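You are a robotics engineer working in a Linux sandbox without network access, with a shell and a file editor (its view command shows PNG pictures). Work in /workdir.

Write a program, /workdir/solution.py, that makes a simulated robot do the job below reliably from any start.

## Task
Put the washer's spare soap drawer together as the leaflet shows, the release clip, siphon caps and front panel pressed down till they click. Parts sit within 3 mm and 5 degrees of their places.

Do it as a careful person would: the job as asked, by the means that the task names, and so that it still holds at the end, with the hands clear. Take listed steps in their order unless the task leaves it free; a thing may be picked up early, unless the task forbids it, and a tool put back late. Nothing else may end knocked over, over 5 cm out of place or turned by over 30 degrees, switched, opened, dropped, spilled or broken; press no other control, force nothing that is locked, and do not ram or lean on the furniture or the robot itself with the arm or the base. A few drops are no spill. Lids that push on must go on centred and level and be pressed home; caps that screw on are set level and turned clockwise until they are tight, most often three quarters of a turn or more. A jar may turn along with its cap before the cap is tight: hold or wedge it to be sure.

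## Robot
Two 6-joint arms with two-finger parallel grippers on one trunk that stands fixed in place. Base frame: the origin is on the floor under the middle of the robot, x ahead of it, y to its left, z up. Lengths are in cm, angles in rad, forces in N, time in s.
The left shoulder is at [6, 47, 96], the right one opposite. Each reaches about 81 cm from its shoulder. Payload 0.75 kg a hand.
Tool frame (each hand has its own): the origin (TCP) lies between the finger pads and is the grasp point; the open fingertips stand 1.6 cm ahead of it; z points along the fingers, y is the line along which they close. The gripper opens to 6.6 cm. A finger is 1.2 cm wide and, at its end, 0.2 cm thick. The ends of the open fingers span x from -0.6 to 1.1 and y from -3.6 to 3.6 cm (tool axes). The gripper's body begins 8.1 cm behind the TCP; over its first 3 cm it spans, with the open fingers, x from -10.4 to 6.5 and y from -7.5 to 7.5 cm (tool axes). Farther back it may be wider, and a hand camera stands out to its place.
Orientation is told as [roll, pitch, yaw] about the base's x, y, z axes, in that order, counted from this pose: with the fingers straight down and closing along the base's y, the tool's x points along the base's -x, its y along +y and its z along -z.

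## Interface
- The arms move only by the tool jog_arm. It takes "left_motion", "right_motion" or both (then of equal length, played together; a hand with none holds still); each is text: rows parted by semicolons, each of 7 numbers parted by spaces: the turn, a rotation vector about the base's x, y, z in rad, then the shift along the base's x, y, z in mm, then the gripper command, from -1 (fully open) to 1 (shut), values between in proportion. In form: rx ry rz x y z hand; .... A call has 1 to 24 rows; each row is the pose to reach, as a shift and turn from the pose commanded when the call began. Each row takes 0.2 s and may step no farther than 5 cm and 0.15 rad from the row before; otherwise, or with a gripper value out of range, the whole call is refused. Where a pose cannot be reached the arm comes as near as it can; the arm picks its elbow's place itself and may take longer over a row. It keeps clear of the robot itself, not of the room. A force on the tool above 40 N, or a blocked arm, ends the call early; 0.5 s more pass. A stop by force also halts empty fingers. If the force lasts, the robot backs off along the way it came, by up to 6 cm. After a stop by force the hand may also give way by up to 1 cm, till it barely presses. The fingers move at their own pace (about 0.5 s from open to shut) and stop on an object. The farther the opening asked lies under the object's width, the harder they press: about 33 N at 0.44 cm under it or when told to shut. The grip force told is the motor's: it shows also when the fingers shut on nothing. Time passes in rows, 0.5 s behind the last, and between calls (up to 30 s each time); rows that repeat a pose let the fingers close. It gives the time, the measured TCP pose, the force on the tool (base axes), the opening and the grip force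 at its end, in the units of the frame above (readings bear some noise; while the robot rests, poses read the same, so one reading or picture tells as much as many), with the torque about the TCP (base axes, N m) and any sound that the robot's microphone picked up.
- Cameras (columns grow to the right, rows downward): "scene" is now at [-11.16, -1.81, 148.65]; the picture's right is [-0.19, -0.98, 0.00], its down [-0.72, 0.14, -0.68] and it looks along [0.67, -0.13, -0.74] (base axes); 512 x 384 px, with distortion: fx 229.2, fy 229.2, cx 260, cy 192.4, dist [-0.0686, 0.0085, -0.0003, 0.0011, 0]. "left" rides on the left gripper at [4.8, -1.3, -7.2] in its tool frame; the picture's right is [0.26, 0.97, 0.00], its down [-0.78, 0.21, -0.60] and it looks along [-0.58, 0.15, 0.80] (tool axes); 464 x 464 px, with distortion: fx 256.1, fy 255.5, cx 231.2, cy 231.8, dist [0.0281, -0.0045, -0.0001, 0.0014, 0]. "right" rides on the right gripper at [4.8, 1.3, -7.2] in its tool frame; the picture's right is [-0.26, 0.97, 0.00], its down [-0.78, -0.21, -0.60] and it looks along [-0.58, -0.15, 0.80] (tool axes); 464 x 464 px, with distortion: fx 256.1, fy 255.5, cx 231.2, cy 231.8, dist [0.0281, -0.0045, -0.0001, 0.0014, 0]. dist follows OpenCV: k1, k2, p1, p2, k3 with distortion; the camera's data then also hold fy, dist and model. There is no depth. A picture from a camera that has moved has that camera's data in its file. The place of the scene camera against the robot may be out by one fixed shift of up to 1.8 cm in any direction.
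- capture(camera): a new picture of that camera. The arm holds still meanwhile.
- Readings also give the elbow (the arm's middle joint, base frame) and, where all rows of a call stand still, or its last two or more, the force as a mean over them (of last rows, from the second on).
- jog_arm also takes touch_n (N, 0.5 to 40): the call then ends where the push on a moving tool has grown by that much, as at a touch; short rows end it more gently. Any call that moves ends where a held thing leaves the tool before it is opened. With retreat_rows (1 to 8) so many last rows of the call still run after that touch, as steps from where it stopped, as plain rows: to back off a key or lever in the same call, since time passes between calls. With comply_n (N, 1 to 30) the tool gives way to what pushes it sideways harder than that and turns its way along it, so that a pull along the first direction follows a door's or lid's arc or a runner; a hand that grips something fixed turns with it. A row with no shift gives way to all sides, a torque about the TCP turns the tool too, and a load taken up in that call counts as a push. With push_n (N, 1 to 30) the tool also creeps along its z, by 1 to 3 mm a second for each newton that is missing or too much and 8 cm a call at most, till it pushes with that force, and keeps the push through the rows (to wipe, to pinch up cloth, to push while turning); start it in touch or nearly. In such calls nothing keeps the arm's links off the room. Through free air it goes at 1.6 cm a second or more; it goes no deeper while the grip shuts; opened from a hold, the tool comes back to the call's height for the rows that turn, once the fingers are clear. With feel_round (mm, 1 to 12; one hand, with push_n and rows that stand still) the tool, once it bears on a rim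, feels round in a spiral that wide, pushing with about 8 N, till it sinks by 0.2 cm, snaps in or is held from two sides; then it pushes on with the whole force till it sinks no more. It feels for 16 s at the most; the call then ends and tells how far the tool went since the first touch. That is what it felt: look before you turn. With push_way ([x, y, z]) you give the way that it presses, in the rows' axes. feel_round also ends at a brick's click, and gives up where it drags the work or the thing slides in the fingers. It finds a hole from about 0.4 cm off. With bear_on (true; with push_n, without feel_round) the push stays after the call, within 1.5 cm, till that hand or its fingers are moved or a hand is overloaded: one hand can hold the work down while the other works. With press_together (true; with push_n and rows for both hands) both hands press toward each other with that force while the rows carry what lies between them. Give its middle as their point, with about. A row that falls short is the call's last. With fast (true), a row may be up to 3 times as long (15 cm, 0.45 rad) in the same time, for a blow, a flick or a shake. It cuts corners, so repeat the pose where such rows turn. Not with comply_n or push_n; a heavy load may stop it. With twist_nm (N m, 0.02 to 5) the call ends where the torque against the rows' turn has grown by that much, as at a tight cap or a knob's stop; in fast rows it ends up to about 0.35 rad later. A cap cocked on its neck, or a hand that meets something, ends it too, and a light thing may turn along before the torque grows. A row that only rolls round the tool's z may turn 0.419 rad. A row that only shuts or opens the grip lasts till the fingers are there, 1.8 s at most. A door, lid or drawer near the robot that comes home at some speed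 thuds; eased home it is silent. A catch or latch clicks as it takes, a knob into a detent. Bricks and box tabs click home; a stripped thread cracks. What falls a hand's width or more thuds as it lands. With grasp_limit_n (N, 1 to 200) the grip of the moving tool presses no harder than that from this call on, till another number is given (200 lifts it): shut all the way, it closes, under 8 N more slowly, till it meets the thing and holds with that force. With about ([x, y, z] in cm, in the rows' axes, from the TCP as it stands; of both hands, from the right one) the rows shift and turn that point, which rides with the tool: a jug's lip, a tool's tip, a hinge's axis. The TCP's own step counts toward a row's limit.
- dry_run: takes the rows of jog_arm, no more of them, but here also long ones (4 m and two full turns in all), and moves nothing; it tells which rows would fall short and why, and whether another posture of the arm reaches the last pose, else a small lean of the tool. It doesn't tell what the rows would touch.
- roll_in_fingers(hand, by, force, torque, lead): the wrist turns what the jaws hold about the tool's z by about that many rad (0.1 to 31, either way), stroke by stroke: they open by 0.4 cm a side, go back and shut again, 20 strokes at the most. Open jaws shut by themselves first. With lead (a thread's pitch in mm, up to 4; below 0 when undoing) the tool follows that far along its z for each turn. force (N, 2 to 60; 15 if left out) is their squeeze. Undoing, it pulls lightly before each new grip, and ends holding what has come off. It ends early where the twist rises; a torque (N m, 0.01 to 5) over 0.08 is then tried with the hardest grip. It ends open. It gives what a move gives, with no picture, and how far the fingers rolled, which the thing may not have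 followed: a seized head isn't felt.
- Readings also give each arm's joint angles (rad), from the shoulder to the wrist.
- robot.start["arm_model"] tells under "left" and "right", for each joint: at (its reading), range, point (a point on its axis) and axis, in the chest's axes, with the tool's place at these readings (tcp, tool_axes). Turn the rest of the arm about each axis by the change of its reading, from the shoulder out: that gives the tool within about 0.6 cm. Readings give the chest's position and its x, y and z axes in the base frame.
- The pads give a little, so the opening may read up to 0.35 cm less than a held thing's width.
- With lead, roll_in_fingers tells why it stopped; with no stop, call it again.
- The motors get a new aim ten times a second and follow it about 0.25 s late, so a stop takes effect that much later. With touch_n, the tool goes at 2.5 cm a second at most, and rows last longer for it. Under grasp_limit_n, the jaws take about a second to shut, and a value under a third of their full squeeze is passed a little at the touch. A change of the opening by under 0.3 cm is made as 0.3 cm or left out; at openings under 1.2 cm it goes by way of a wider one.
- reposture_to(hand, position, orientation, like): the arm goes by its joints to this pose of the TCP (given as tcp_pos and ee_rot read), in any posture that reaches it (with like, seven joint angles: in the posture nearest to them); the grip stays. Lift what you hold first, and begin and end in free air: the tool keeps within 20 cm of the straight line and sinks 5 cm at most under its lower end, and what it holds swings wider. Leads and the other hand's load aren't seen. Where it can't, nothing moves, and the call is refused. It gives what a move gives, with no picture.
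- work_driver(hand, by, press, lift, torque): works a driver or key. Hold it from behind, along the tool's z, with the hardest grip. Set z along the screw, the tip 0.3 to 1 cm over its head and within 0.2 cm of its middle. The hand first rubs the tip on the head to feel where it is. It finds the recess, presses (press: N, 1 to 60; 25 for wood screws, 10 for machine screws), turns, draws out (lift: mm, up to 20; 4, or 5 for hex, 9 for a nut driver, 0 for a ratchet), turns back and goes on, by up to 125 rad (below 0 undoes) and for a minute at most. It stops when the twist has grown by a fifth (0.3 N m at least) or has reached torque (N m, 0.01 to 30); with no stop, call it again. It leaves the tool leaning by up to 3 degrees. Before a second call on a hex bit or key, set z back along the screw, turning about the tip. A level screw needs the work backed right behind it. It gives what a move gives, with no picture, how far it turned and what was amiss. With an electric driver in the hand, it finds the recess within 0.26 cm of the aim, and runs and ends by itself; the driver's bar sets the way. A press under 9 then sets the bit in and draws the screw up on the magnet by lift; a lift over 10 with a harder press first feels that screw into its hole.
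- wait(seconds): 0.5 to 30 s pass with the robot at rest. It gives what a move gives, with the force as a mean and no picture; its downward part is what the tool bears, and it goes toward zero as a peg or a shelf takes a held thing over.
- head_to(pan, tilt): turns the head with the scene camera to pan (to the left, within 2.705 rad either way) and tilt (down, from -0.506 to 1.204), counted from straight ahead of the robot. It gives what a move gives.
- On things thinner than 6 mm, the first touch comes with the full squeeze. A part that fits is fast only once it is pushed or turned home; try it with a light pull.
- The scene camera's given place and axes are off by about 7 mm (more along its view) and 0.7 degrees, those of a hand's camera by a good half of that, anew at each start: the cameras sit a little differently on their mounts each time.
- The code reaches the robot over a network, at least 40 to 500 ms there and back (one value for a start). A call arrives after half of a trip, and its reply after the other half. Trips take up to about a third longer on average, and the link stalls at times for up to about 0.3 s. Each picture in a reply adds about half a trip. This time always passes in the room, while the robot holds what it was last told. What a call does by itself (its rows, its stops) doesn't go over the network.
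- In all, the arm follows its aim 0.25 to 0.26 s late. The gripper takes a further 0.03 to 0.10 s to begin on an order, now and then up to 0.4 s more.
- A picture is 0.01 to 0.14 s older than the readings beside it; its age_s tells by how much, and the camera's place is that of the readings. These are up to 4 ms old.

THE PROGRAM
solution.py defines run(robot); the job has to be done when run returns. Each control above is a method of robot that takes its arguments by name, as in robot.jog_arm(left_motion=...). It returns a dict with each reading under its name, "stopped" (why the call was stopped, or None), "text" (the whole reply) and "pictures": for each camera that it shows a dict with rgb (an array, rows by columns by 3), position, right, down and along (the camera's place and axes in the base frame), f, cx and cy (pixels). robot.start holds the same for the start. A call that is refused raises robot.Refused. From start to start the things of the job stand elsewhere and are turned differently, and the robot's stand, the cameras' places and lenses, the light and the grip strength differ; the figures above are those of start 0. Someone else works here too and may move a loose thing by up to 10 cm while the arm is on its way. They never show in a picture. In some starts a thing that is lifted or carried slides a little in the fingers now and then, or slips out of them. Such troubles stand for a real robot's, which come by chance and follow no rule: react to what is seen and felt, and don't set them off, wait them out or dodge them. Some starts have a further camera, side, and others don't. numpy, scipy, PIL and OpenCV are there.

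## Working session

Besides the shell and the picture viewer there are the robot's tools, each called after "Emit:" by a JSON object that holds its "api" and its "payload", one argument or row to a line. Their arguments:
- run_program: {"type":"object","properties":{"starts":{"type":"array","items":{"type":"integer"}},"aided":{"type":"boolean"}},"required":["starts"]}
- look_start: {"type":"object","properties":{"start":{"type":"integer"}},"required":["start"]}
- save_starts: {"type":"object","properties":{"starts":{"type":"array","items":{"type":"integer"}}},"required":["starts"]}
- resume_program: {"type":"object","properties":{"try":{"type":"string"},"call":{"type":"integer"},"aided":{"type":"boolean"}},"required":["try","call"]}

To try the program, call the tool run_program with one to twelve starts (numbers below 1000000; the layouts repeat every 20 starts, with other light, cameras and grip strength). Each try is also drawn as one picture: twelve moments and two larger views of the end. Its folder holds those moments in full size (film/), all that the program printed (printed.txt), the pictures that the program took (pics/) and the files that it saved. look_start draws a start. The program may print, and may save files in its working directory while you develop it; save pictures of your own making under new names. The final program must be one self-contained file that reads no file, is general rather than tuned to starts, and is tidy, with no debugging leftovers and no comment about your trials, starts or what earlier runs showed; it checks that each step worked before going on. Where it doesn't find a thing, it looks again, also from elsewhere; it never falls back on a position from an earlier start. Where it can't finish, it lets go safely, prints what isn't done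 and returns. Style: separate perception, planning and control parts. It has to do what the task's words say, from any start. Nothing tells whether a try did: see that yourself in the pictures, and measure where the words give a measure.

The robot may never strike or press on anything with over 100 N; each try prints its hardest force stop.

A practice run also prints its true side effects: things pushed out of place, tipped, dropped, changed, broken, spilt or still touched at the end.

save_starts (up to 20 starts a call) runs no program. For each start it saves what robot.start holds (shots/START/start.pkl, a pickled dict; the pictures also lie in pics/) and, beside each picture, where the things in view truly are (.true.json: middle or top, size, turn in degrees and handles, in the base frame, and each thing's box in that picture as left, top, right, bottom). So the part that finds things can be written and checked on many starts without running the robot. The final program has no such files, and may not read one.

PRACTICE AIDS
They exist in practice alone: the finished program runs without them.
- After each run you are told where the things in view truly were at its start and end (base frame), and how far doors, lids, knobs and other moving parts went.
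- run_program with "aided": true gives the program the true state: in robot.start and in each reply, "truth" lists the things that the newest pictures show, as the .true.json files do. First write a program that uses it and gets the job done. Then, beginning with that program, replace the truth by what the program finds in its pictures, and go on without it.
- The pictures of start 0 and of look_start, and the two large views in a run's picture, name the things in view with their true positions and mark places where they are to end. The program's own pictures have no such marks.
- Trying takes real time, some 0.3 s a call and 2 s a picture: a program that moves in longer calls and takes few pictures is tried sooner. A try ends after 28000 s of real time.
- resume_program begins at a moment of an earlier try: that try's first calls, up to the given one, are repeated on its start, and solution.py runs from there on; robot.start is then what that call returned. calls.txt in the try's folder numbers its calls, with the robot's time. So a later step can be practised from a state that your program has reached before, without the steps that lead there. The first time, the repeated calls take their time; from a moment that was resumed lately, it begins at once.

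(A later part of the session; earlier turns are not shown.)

```bash
cd /workdir && cat src/g*.py src/h*.py
```

```text
# ======================================================================================
# Perception: searching for the body
# ======================================================================================

AREA = np.array([(16.0, 72.0), (-46.0, 56.0)])      # the part of the table that is searched


def area_grid(cell, height):
    x, y = np.meshgrid(*(np.arange(low, high, cell) + cell / 2 for low, high in AREA), indexing="ij")
    return np.dstack([x, y, np.full_like(x, height)])


def from_above(view, image, grid, mode=cv2.INTER_LINEAR):
    """An image of the view laid out on a grid of points, and which of them the view shows."""
    near = carry(inverse(view.pose), grid.reshape(-1, 3))
    pixels = view.pixels(near)
    shown = view.shows(pixels) & (near[:, 2] > 1)
    return view.sample(image, pixels.reshape(*grid.shape[:2], 2), mode), shown.reshape(grid.shape[:2])


def edge_directions(view, height, cell):
    """The edges in a level plane, as vectors at twice the angle of their normals."""
    fine = area_grid(cell / 4, height)
    picture, shown = from_above(view, np.log(cv2.GaussianBlur(view.rgb.mean(axis=2), (0, 0), 0.7) + 12), fine)
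    slope = (cv2.Scharr(picture, -1, 0, 1) + 1j * cv2.Scharr(picture, -1, 1, 0)) / 32
    field = slope ** 2 / (np.abs(slope) ** 2 + 0.04 ** 2) * shown
    field = cv2.GaussianBlur(np.dstack([field.real, field.imag]).astype(np.float32), (0, 0), 2.5)
    return field[2::4, 2::4]


def peaks(scores, apart, count):
    """Indices of the highest scores that lie more than `apart` cells from each other."""
    scores, found = scores.copy(), []
    for _ in range(count):
        found.append(np.unravel_index(np.argmax(scores), scores.shape))
        scores[tuple(slice(max(0, at - apart), at + apart + 1) for at in found[-1])] = -np.inf
    return found


def body_guesses(view, table, count=5):
    """Poses at which the tops of the body's walls would lie on edges of the picture."""
    cell, half, yaws = 0.4, 36, np.radians(range(0, 360, 4))
    points, tangents = BODY.shape.points, BODY.shape.tangents
    scores = 0
    for height in (3.58, 4.8):
        field = edge_directions(view, table + height, cell)
        tops = np.abs(points[:, 2] - height) < 0.03
        layers = []
        for yaw in yaws:
            cells = np.round(carry(turn(Z * yaw), points[tops])[:, :2] / cell).astype(int) + half
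            angles = 2 * (heading(tangents[tops].T) + yaw + QUARTER)
            pattern = np.zeros((2 * half + 1, 2 * half + 1, 2), np.float32)
            np.add.at(pattern, tuple(cells.T), np.c_[np.cos(angles), np.sin(angles)])
            layers.append(sum(cv2.filter2D(field[..., k], -1, pattern[..., k], borderType=cv2.BORDER_CONSTANT) for k in (0, 1)))
        scores = scores + np.array(layers)
    grid = area_grid(cell, table)
    return [turn(Z * yaws[yaw], grid[row, column]) for yaw, row, column in peaks(scores, 3, count)]


def fit_body(view, guesses, riders, others):
    """The best fit of the body, free in all six ways, from any of the guesses."""
    def fit_from(pose, reaches):
        return fit_shape([view], BODY.shape, pose, [0.06] * 3 + [1.5] * 3, None, others, reaches, riders)

    best = max((fit_from(guess, (12, 8, 4, 2)) for guess in guesses), key=lambda fit: fit.count * fit.share)
    return fit_from(best.pose, (4, 2, 2))


# ======================================================================================
# Perception: searching for the parts, by colour first and then by edges
# ======================================================================================

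COLOURS = ("table", "pale", "orange", "red", "blue", "green", "yellow")
HUES = unit(np.array([(0.5, -0.55), (0.85, 0), (-0.4, 0.55), (-0.6, -0.6), (0.15, -0.9)]))
PALE = np.array([-0.04, 0.02])
VOXEL, LAYERS, BORDER = 0.4, 22, 30
SURE = 0.45


def chroma(view):
    """Each pixel's red and blue against its green, whatever the brightness."""
    logs = np.log(cv2.GaussianBlur(view.rgb, (0, 0), 1) + 6)
    return logs[..., ::2] - logs[..., 1:2]


def outline_mask(view, shape, pose, grow=0):
    near = carry(inverse(view.pose) @ pose, shape.points[::2])
    mask = np.zeros((view.height, view.width), np.uint8)
    if (near[:, 2] > 1).any():
        cv2.fillConvexPoly(mask, cv2.convexHull(np.round(view.pixels(near[near[:, 2] > 1])).astype(np.int32)), 1)
    return cv2.dilate(mask, np.ones((2 * grow + 1,) * 2, np.uint8)) > 0


def measure_palette(views, body):
    """How one camera shows the white of the body, and the bare table round it."""
    white, table = [], []
    surround = Shape([(-16, 16, -16, 16, -0.1, 0)], step=2)
    for view in views:
        on_body, colours = outline_mask(view, BODY.shape, body), chroma(view)
        white.append(colours[on_body & ~view.blocked])
        table.append(colours[outline_mask(view, surround, body) & ~on_body & ~view.blocked])
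    return [np.median(np.concatenate(pile), axis=0) for pile in (white, table)]


def classify(view, palette):
    """The number in COLOURS of each pixel; past the last where glare leaves no colour."""
    white, table = palette
    colours = chroma(view) - white
    level = cv2.GaussianBlur(view.rgb.mean(axis=2), (0, 0), 1)
    towards = table - white - PALE
    unfaded = colours / np.interp(level, (130, 235), (1, 0.3))[..., None]
    bare = (unfaded - PALE) @ towards > towards @ towards / 2
    labels = np.where(np.linalg.norm(colours, axis=2) > 0.38, 2 + np.argmax(colours @ HUES.T, axis=2), ~bare)
    return np.where((level > 238) & ~bare, len(COLOURS), labels).astype(np.uint8)


def colour_volume(views, table, known):
    """For each colour and each voxel above the table, the share of the views in which it has
    that colour. What the known things account for is left out."""
    floor = area_grid(VOXEL, table)
    grid = np.concatenate([floor + layer * VOXEL * Z for layer in range(LAYERS)])
    votes = np.zeros((len(COLOURS) + 1, *grid.shape[:2]), np.float32)
    for view in views:
        labels = view.labels.copy()
        for thing in known:
            own = (view.labels == COLOURS.index(thing.kind.colour)) | (view.labels < 2)
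            labels[outline_mask(view, thing.kind.shape, thing.pose, 1) & own] = len(COLOURS)
        labels, shown = from_above(view, labels, grid, cv2.INTER_NEAREST)
        votes += (labels == np.arange(len(votes))[:, None, None]) & shown
    return (votes[:-1] / (votes[:-1].sum(axis=0) + 0.4)).reshape(len(COLOURS), LAYERS, *floor.shape[:2])


class Ground:
    """The table's top, the foot of the leaflet behind the kit, and the clutter: coloured things
    other than the known ones, which are taken to be no taller than the body."""

    def __init__(self, volume, table, known):
        self.grid, self.tallest = area_grid(VOXEL, table), table + BODY.shape.span[2, 1]
        covered = np.min([footprint_distance(thing.kind.shape, thing.pose, self.grid[..., :2]) for thing in known], axis=0) < 1.2
        bare = ndimage.binary_opening(volume[0, 0] > 0.3, np.ones((4, 4))) | covered
        farthest = np.max(np.where(bare, self.grid[..., 0], 0), axis=0)
        self.leaflet = np.percentile(farthest[np.abs(self.grid[0, :, 1] - known[0].middle[1]) < 15], 20)
        top = np.zeros(bare.shape, np.uint8)
        cv2.fillConvexPoly(top, cv2.convexHull(cv2.findNonZero(bare.astype(np.uint8))), 1)
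        self.top = (top > 0) & (self.grid[..., 0] < self.leaflet)
        patches, _ = ndimage.label(ndimage.binary_opening(self.top & ~bare, np.ones((4, 4))))
        vivid = ndimage.binary_opening(volume[2:, 0].sum(axis=0) > 0.5, np.ones((3, 3)))
        self._set_clutter(ndimage.binary_dilation(np.isin(patches, patches[vivid & (patches > 0)])))
        self.to_edge = VOXEL * ndimage.distance_transform_edt(np.pad(self.top, 1))[1:-1, 1:-1]

    def _set_clutter(self, clutter):
        self.clutter = clutter
        self.to_clutter = VOXEL * ndimage.distance_transform_edt(np.pad(~clutter, 1))[1:-1, 1:-1]

    def explain(self, shape, pose):
        """Strikes out the clutter that turns out to be a part of the kit."""
        under = footprint_distance(shape, pose, self.grid[..., :2]) < 1.2
        patches, _ = ndimage.label(self.clutter)
        small = [patch for patch in np.unique(patches[under]) if np.mean(under[patches == patch]) > 0.3]
        self._set_clutter(self.clutter & ~under & ~np.isin(patches, small))

    def _cells(self, points):
        cells = np.round((points[..., :2] - self.grid[0, 0, :2]) / VOXEL).astype(int)
        return tuple(np.moveaxis(np.clip(cells, 0, np.array(self.top.shape) - 1), -1, 0))

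    def clearance(self, points):
        return np.hypot(self.to_clutter[self._cells(points)], np.maximum(points[:, 2] - self.tallest, 0)).min()

    def room(self, points):
        cells = self._cells(points)
        return np.minimum(self.to_clutter[cells], self.to_edge[cells])


def colour_guesses(kind, volume, ground, count):
    """Resting poses at which the part is filled with its colour and has others round it."""
    shape, (rows, columns) = kind.shape, ground.top.shape
    own = volume[COLOURS.index(kind.colour)]
    own, others = (np.pad(part, ((0, 0), (BORDER, BORDER), (BORDER, BORDER))) for part in (own, volume.sum(axis=0) - own))
    inside = np.clip(shape.points, shape.span[:, 0] + 0.25, shape.span[:, 1] - 0.25)
    around = box_skin(shape.span + (-0.8, 0.8), 1.0)

    def mean_at(shares, points):
        cells = np.round(points[points[:, 2] > 0] / VOXEL).astype(int) + (BORDER, BORDER, 0)
        cells = cells[np.linspace(0, len(cells) - 1, 70).astype(int)]
        return sum(shares[min(z, LAYERS - 1), x:x + rows, y:y + columns] for x, y, z in cells) / len(cells)

    found = []
    for rest in kind.rests:
        yaws = np.radians(range(0, 360, 5 if np.ptp(shape.span) > 15 else 12))
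        poses = [turn(Z * yaw) @ rest for yaw in (yaws[:1] if kind.stands_round(rest) else yaws)]
        scores = np.array([mean_at(own, carry(pose, inside)) * mean_at(others, carry(pose, around)) for pose in poses])
        scores *= ground.top & ~(ground.clutter & (kind.colour == "pale"))
        found += [(scores[at], shifted(poses[at[0]], ground.grid[at[1:]])) for at in peaks(scores, 4, count)]
    return sorted(found, key=lambda guess: -guess[0])[:count]


def evidence(fit):
    """Edge points that were found, less a fine for those that were not; upright is likelier."""
    return fit.count * (1 - 0.25 / max(fit.share, 0.01) + 0.15 * fit.pose[2, 2])


def fit_on_table(views, kind, pose, others, reaches=(6, 3, 2)):
    about = frame(carry(pose, kind.shape.middle))
    return fit_shape(views, kind.shape, pose, [0.003, 0.003, 0.15, 0.5, 0.5, 0.03], about, others, reaches)


def colour_match(view, kind, pose, others):
    """From 0 to 1: how well a part's outline is filled with its colour, and has others round it."""
    free = ~np.any([view.blocked] + [outline_mask(view, *other, 2) for other in others], axis=0)
    inside, wider = (outline_mask(view, kind.shape, pose, grow) for grow in (0, 7))
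    own = view.labels == COLOURS.index(kind.colour)
    filled, spilt = ((own[zone & free].sum() + 20 * guess) / ((zone & free).sum() + 20)
                     for zone, guess in ((inside, 0.5), (wider & ~inside, 0)))
    return filled * (1 - spilt)


def merit(views, kind, fit, others):
    """How sure a fit is, by edges and by colour; above SURE it is believed."""
    return fit.share + 0.3 * np.mean([colour_match(view, kind, fit.pose, others) for view in views])


def best_views(views, kind, pose, others, count):
    """The views that show most of a part."""
    def shown(view):
        points = seen_edges(view, kind.shape, pose, others)[0]
        return len(points) / np.linalg.norm(view.pose[:3, 3] - pose[:3, 3])
    return sorted(views, key=shown)[-count:]


def fit_look_alikes(views, kind, pose, others, margin=0.0):
    """The best fit among the poses in which the part takes up about the same room. Another
    than the given one has to be better by the margin."""
    first = fit_on_table(views, kind, pose, others)
    fits = [fit_on_table(views, kind, alike, others, (3, 2)) for alike in kind.look_alikes(first.pose)]
    return max([first] + fits, key=lambda fit: evidence(fit) + margin * first.count * (fit is first))


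def find_part(kind, views, volume, ground, others):
    """The best fit of a part anywhere on the table, or None."""
    guesses = colour_guesses(kind, volume, ground, 14)
    tries = [(score, fit_on_table(best_views(views, kind, pose, others, 4), kind, pose, others))
             for score, pose in guesses if score > max(0.15, 0.5 * guesses[0][0])]
    if not tries:
        return None
    pose = max(tries, key=lambda entry: entry[0] + 2 * entry[1].share)[1].pose
    views = best_views(views, kind, pose, others, 6)
    fit = fit_look_alikes(views, kind, pose, others)
    TRACE("  found", kind.colour, round(fit.share, 2), round(merit(views[-3:], kind, fit, others), 2), carry(fit.pose, kind.shape.middle))
    return fit if merit(views[-3:], kind, fit, others) > SURE + 0.03 else None


# ======================================================================================
# Perception: what stands where, kept up to date from the hands' cameras
# ======================================================================================

class Thing:
    """A part of the kit: its pose (None while it is not found), where it was last seen,
    the views that show it at that pose, its seat once it is in it, and whether it has been
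    heard to click and seen at home there."""

    def __init__(self, name, kind):
        self.name, self.kind = name, kind
        self.pose = self.last_seen = self.seat = None
        self.views, self.clicked, self.at_home = [], False, False

    @property
    def middle(self):
        return carry(self.pose, self.kind.shape.middle)

    def lose(self):
        if self.pose is not None:
            self.last_seen = self.middle
        self.pose, self.seat, self.views, self.clicked, self.at_home = None, None, [], False, False


class Eyes:
    def __init__(self, link, arms, world):
        self.link, self.arms, self.world = link, arms, world
        self.told = {side: [] for side in SIDES}        # the tool's poses by the readings and by the pictures
        self.palettes, self.sightings, self.body_moves = {}, [], 0

    def look(self, arm):
        view = View(self.link.call("capture", camera=arm.side)["pictures"][arm.side])
        view.side, view.opening, view.angles = arm.side, arm.opening, self.angles_at(arm.side, view.pose)
        self.update(view)
        return view

    def angles_at(self, side, camera):
        """The joint readings that go with a picture's camera pose. The arm may have crept since
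        they were last told; else the two differ by a shift fixed in the room and one fixed in the tool."""
        told = self.told[side]
        told.append((read_pose(side, self.link.reply), camera @ inverse(GIVEN_MOUNT[side])))
        slopes = np.concatenate([np.c_[np.eye(3), read[:3, :3]] for read, _ in told])
        misses = np.concatenate([(pictured - read)[:3, 3] for read, pictured in told])
        shifts = np.linalg.solve(slopes.T @ slopes + np.diag([0.01] * 3 + [0.05] * 3), slopes.T @ misses)
        return joint_angles(side, shifted(told[-1][1], -slopes[-3:] @ shifts))

    def update(self, view):
        """Brings a view in line with what is known of its camera."""
        model = self.arms[view.side].model
        view.pose, view.tool = model.camera(view.angles), model.tool(view.angles)
        view.blocked = finger_mask(view, model.mount, view.opening)
        if view.side in self.palettes:
            view.labels = classify(view, self.palettes[view.side])

    def level(self, pose):
        return turn(Z * heading(pose[:3, 0]), (*pose[:2, 3], self.world.table))

    def sight_body(self, view):
        world, known = self.world, self.world.body.pose
        guesses = body_guesses(view, world.table) + ([] if known is None else [known])
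        return fit_body(view, guesses, world.riders, world.solids(world.assembled))

    def note_body(self, view):
        """Seeks the empty body anywhere in a view, and notes the sighting for the calibration."""
        body, fit = self.world.body, self.sight_body(view)
        if fit.share > 0.6 and fit.count > 250:
            self.body_moves += body.pose is not None and gap(body.pose, fit.pose)[0] > 4
            self.sightings.append((view.side, view.angles, inverse(view.pose) @ fit.pose, self.body_moves))
            body.pose = self.level(fit.pose)

    def find_body(self, view):
        """Seeks the body, with what sits in it, anywhere in a view."""
        before, fit = self.world.body.pose, self.sight_body(view)
        if fit.count > 150:
            self.world.move(self.world.body, self.level(fit.pose))
            if not self.track_body(view, 250):
                self.world.move(self.world.body, before)

    def calibrate(self, views):
        """Learns the cameras' mounts, the arms' errors, the table's height and the colours."""
        for arm in self.arms.values():
            mount = find_mount([view for view in views if view.side == arm.side][:5], GIVEN_MOUNT[arm.side])
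            arm.model = ArmModel(arm.side, mount)
        models, self.world.table, places = calibrate(self.models, self.sightings, self.world.table)
        self.world.body.pose, self.world.body_in_doubt = places[self.body_moves], False
        for side, arm in self.arms.items():
            arm.model = models[side]
            own = [view for view in views if view.side == side]
            for view in own:
                self.update(view)
            self.palettes[side] = measure_palette(own, self.world.body.pose)
            for view in own:
                self.update(view)

    @property
    def models(self):
        return {side: arm.model for side, arm in self.arms.items()}

    def find_parts(self, views, remap=False):
        """Seeks the missing parts: the coloured ones first, as the pale ones are harder to tell."""
        world, volume = self.world, None
        missing = [part for part in world.parts if part.pose is None]
        for part in sorted(missing, key=lambda part: (part.kind.colour == "pale", part.kind is CAP)):
            known = [thing for thing in world.things if thing.pose is not None]
            if volume is None or part.kind.colour == "pale":
                volume = colour_volume(views, world.table, known)
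                if remap:
                    world.ground = Ground(volume, world.table, known)
            fit = find_part(part.kind, views, volume, world.ground, world.solids())
            if fit:
                part.pose, part.views = fit.pose, best_views(views, part.kind, fit.pose, world.solids(), 4)
                world.ground.explain(part.kind.shape, part.pose)

    def refit(self, part, view, pose):
        """The merit and the fit of a part that should stand on the table about at a pose."""
        others = self.world.solids([part])
        fits = [fit_on_table([view], part.kind, pose, others, reaches) for reaches in ((4, 2, 2), (14, 8, 4, 2))]
        return max(((merit([view], part.kind, fit, others), fit) for fit in fits), key=lambda entry: entry[0])

    def confirm(self, part, view):
        """Whether a close view shows a loose part about where it was; refines its pose."""
        sureness, fit = self.refit(part, view, part.pose)
        TRACE("  confirm", round(fit.share, 2), round(sureness, 2), fit.shown, carry(fit.pose - part.pose, part.kind.shape.middle))
        if sureness < SURE or part.kind.gap(fit.pose, part.pose)[0] > 1.2:
            return False
        earlier = part.views[-3:] if part.kind.gap(fit.pose, part.pose)[0] < 0.3 else []
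        if earlier:
            fit = fit_look_alikes(earlier + [view], part.kind, fit.pose, self.world.solids([part]), 0.05)
        part.pose, part.views = fit.pose, earlier + [view]
        return True

    def track_body(self, view, least=80):
        """Refines the body's pose from a view, or casts doubt on it; a view with fewer than
        `least` of its edge points in sight changes nothing. Returns whether the pose is trusted."""
        world, leeway = self.world, np.array([0.004, 0.004, 0.04, 0.5, 0.5, 0.08])
        fits = [fit_shape([view], BODY.shape, self.level(world.body.pose), leeway, None, world.solids(world.assembled),
                          reaches, world.riders) for reaches in ((4, 2, 2), (14, 8, 4, 2, 2))]
        fit = max(fits, key=lambda fit: fit.count)
        before = world.body.pose
        if fit.shown >= least:
            world.body_in_doubt = fit.weakest_share() < (0.3 if gap(fit.pose, world.body.pose)[0] < 0.25 else 0.4)
            if not world.body_in_doubt:
                world.move(world.body, fit.pose)
                own = fit_shape([view], BODY.shape, fit.pose, [0.002, 0.002, 0.001, 0.02, 0.02, 0.02], None, world.solids([world.body]), (2, 2))
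                world.move(world.body, own.pose)
        TRACE("  body", round(fit.weakest_share(), 2), fit.shown, (fit.pose - before)[:3, 3], (world.body.pose - fit.pose)[:3, 3])
        view.body = world.body.pose
        return not world.body_in_doubt

    def review(self, view, spare=None):
        """Gives up the poses of things that a view ought to show well, and does not."""
        world = self.world
        for thing in [world.body] + world.loose:
            shown = len(seen_edges(view, thing.kind.shape, thing.pose, world.solids([thing]))[0])
            if thing is spare or shown < 0.25 * len(thing.kind.shape.points) or np.linalg.norm(thing.middle - view.pose[:3, 3]) > 26:
                continue
            if thing is world.body:
                self.track_body(view)
            elif self.refit(thing, view, thing.pose)[0] < 0.7 * SURE:
                TRACE("review lost", thing.name)
                thing.lose()

    def track_held(self, part, view, held):
        """The pose in the tool's frame of a part that was last held at `held`, or None.
        It may have slid down between the pads."""
        others, pinch = self.world.solids([part]), view.tool @ frame(PINCH)
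        down = unit(view.tool[2, :3] * (-1, 0, -1))

        def fit_from(way):
            return fit_shape([view], part.kind.shape, view.tool @ shifted(held, way * down),
                             [0.02, 0.02, 0.02, 0.05, 0.04, 0.05], pinch, others, (3, 2, 2))

        stayed = fit_from(0)
        slid = max(map(fit_from, np.arange(-0.45, 1.6, 0.15)), key=lambda fit: fit.support(down))
        fit = slid if slid.support(down) > 1.15 * stayed.support(down) + 1 else stayed
        TRACE("  held" if fit is stayed else "  SLID", round(fit.share, 2), round(stayed.support(down)), round(slid.support(down)), carry(fit.pose - view.tool @ held, carry(inverse(held), PINCH)), turn_of(inverse(view.tool @ held) @ fit.pose) * 57.3)
        return inverse(view.tool) @ fit.pose if fit.share > 0.25 else None

    def seating(self, part, views):
        """A part's pose in the frame of its seat, or None if it is not seen there."""
        home, body = self.world.home(part.seat), self.world.body.pose
        for view in views:
            view.pose, view.body = body @ inverse(view.body) @ view.pose, body
        leeway = [0.03, 0.03, 0.03, 0.12, 0.12, 0.2]
        fits = [fit_shape(views, part.kind.shape, shifted(home, lift * Z), leeway, others=self.world.solids([part]),
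                          reaches=(4, 3, 2)) for lift in np.arange(0, part.seat.guided + 0.3, 0.3)]
        fit = max(fits, key=lambda fit: fit.support() * (1.1 if fit is fits[0] else 1))
        TRACE("  fits", np.array([((fit.pose - home)[2, 3], fit.share, fit.support()) for fit in (fits[0], fit)]).ravel())
        return inverse(home) @ fit.pose if fit.share > 0.28 else None
```

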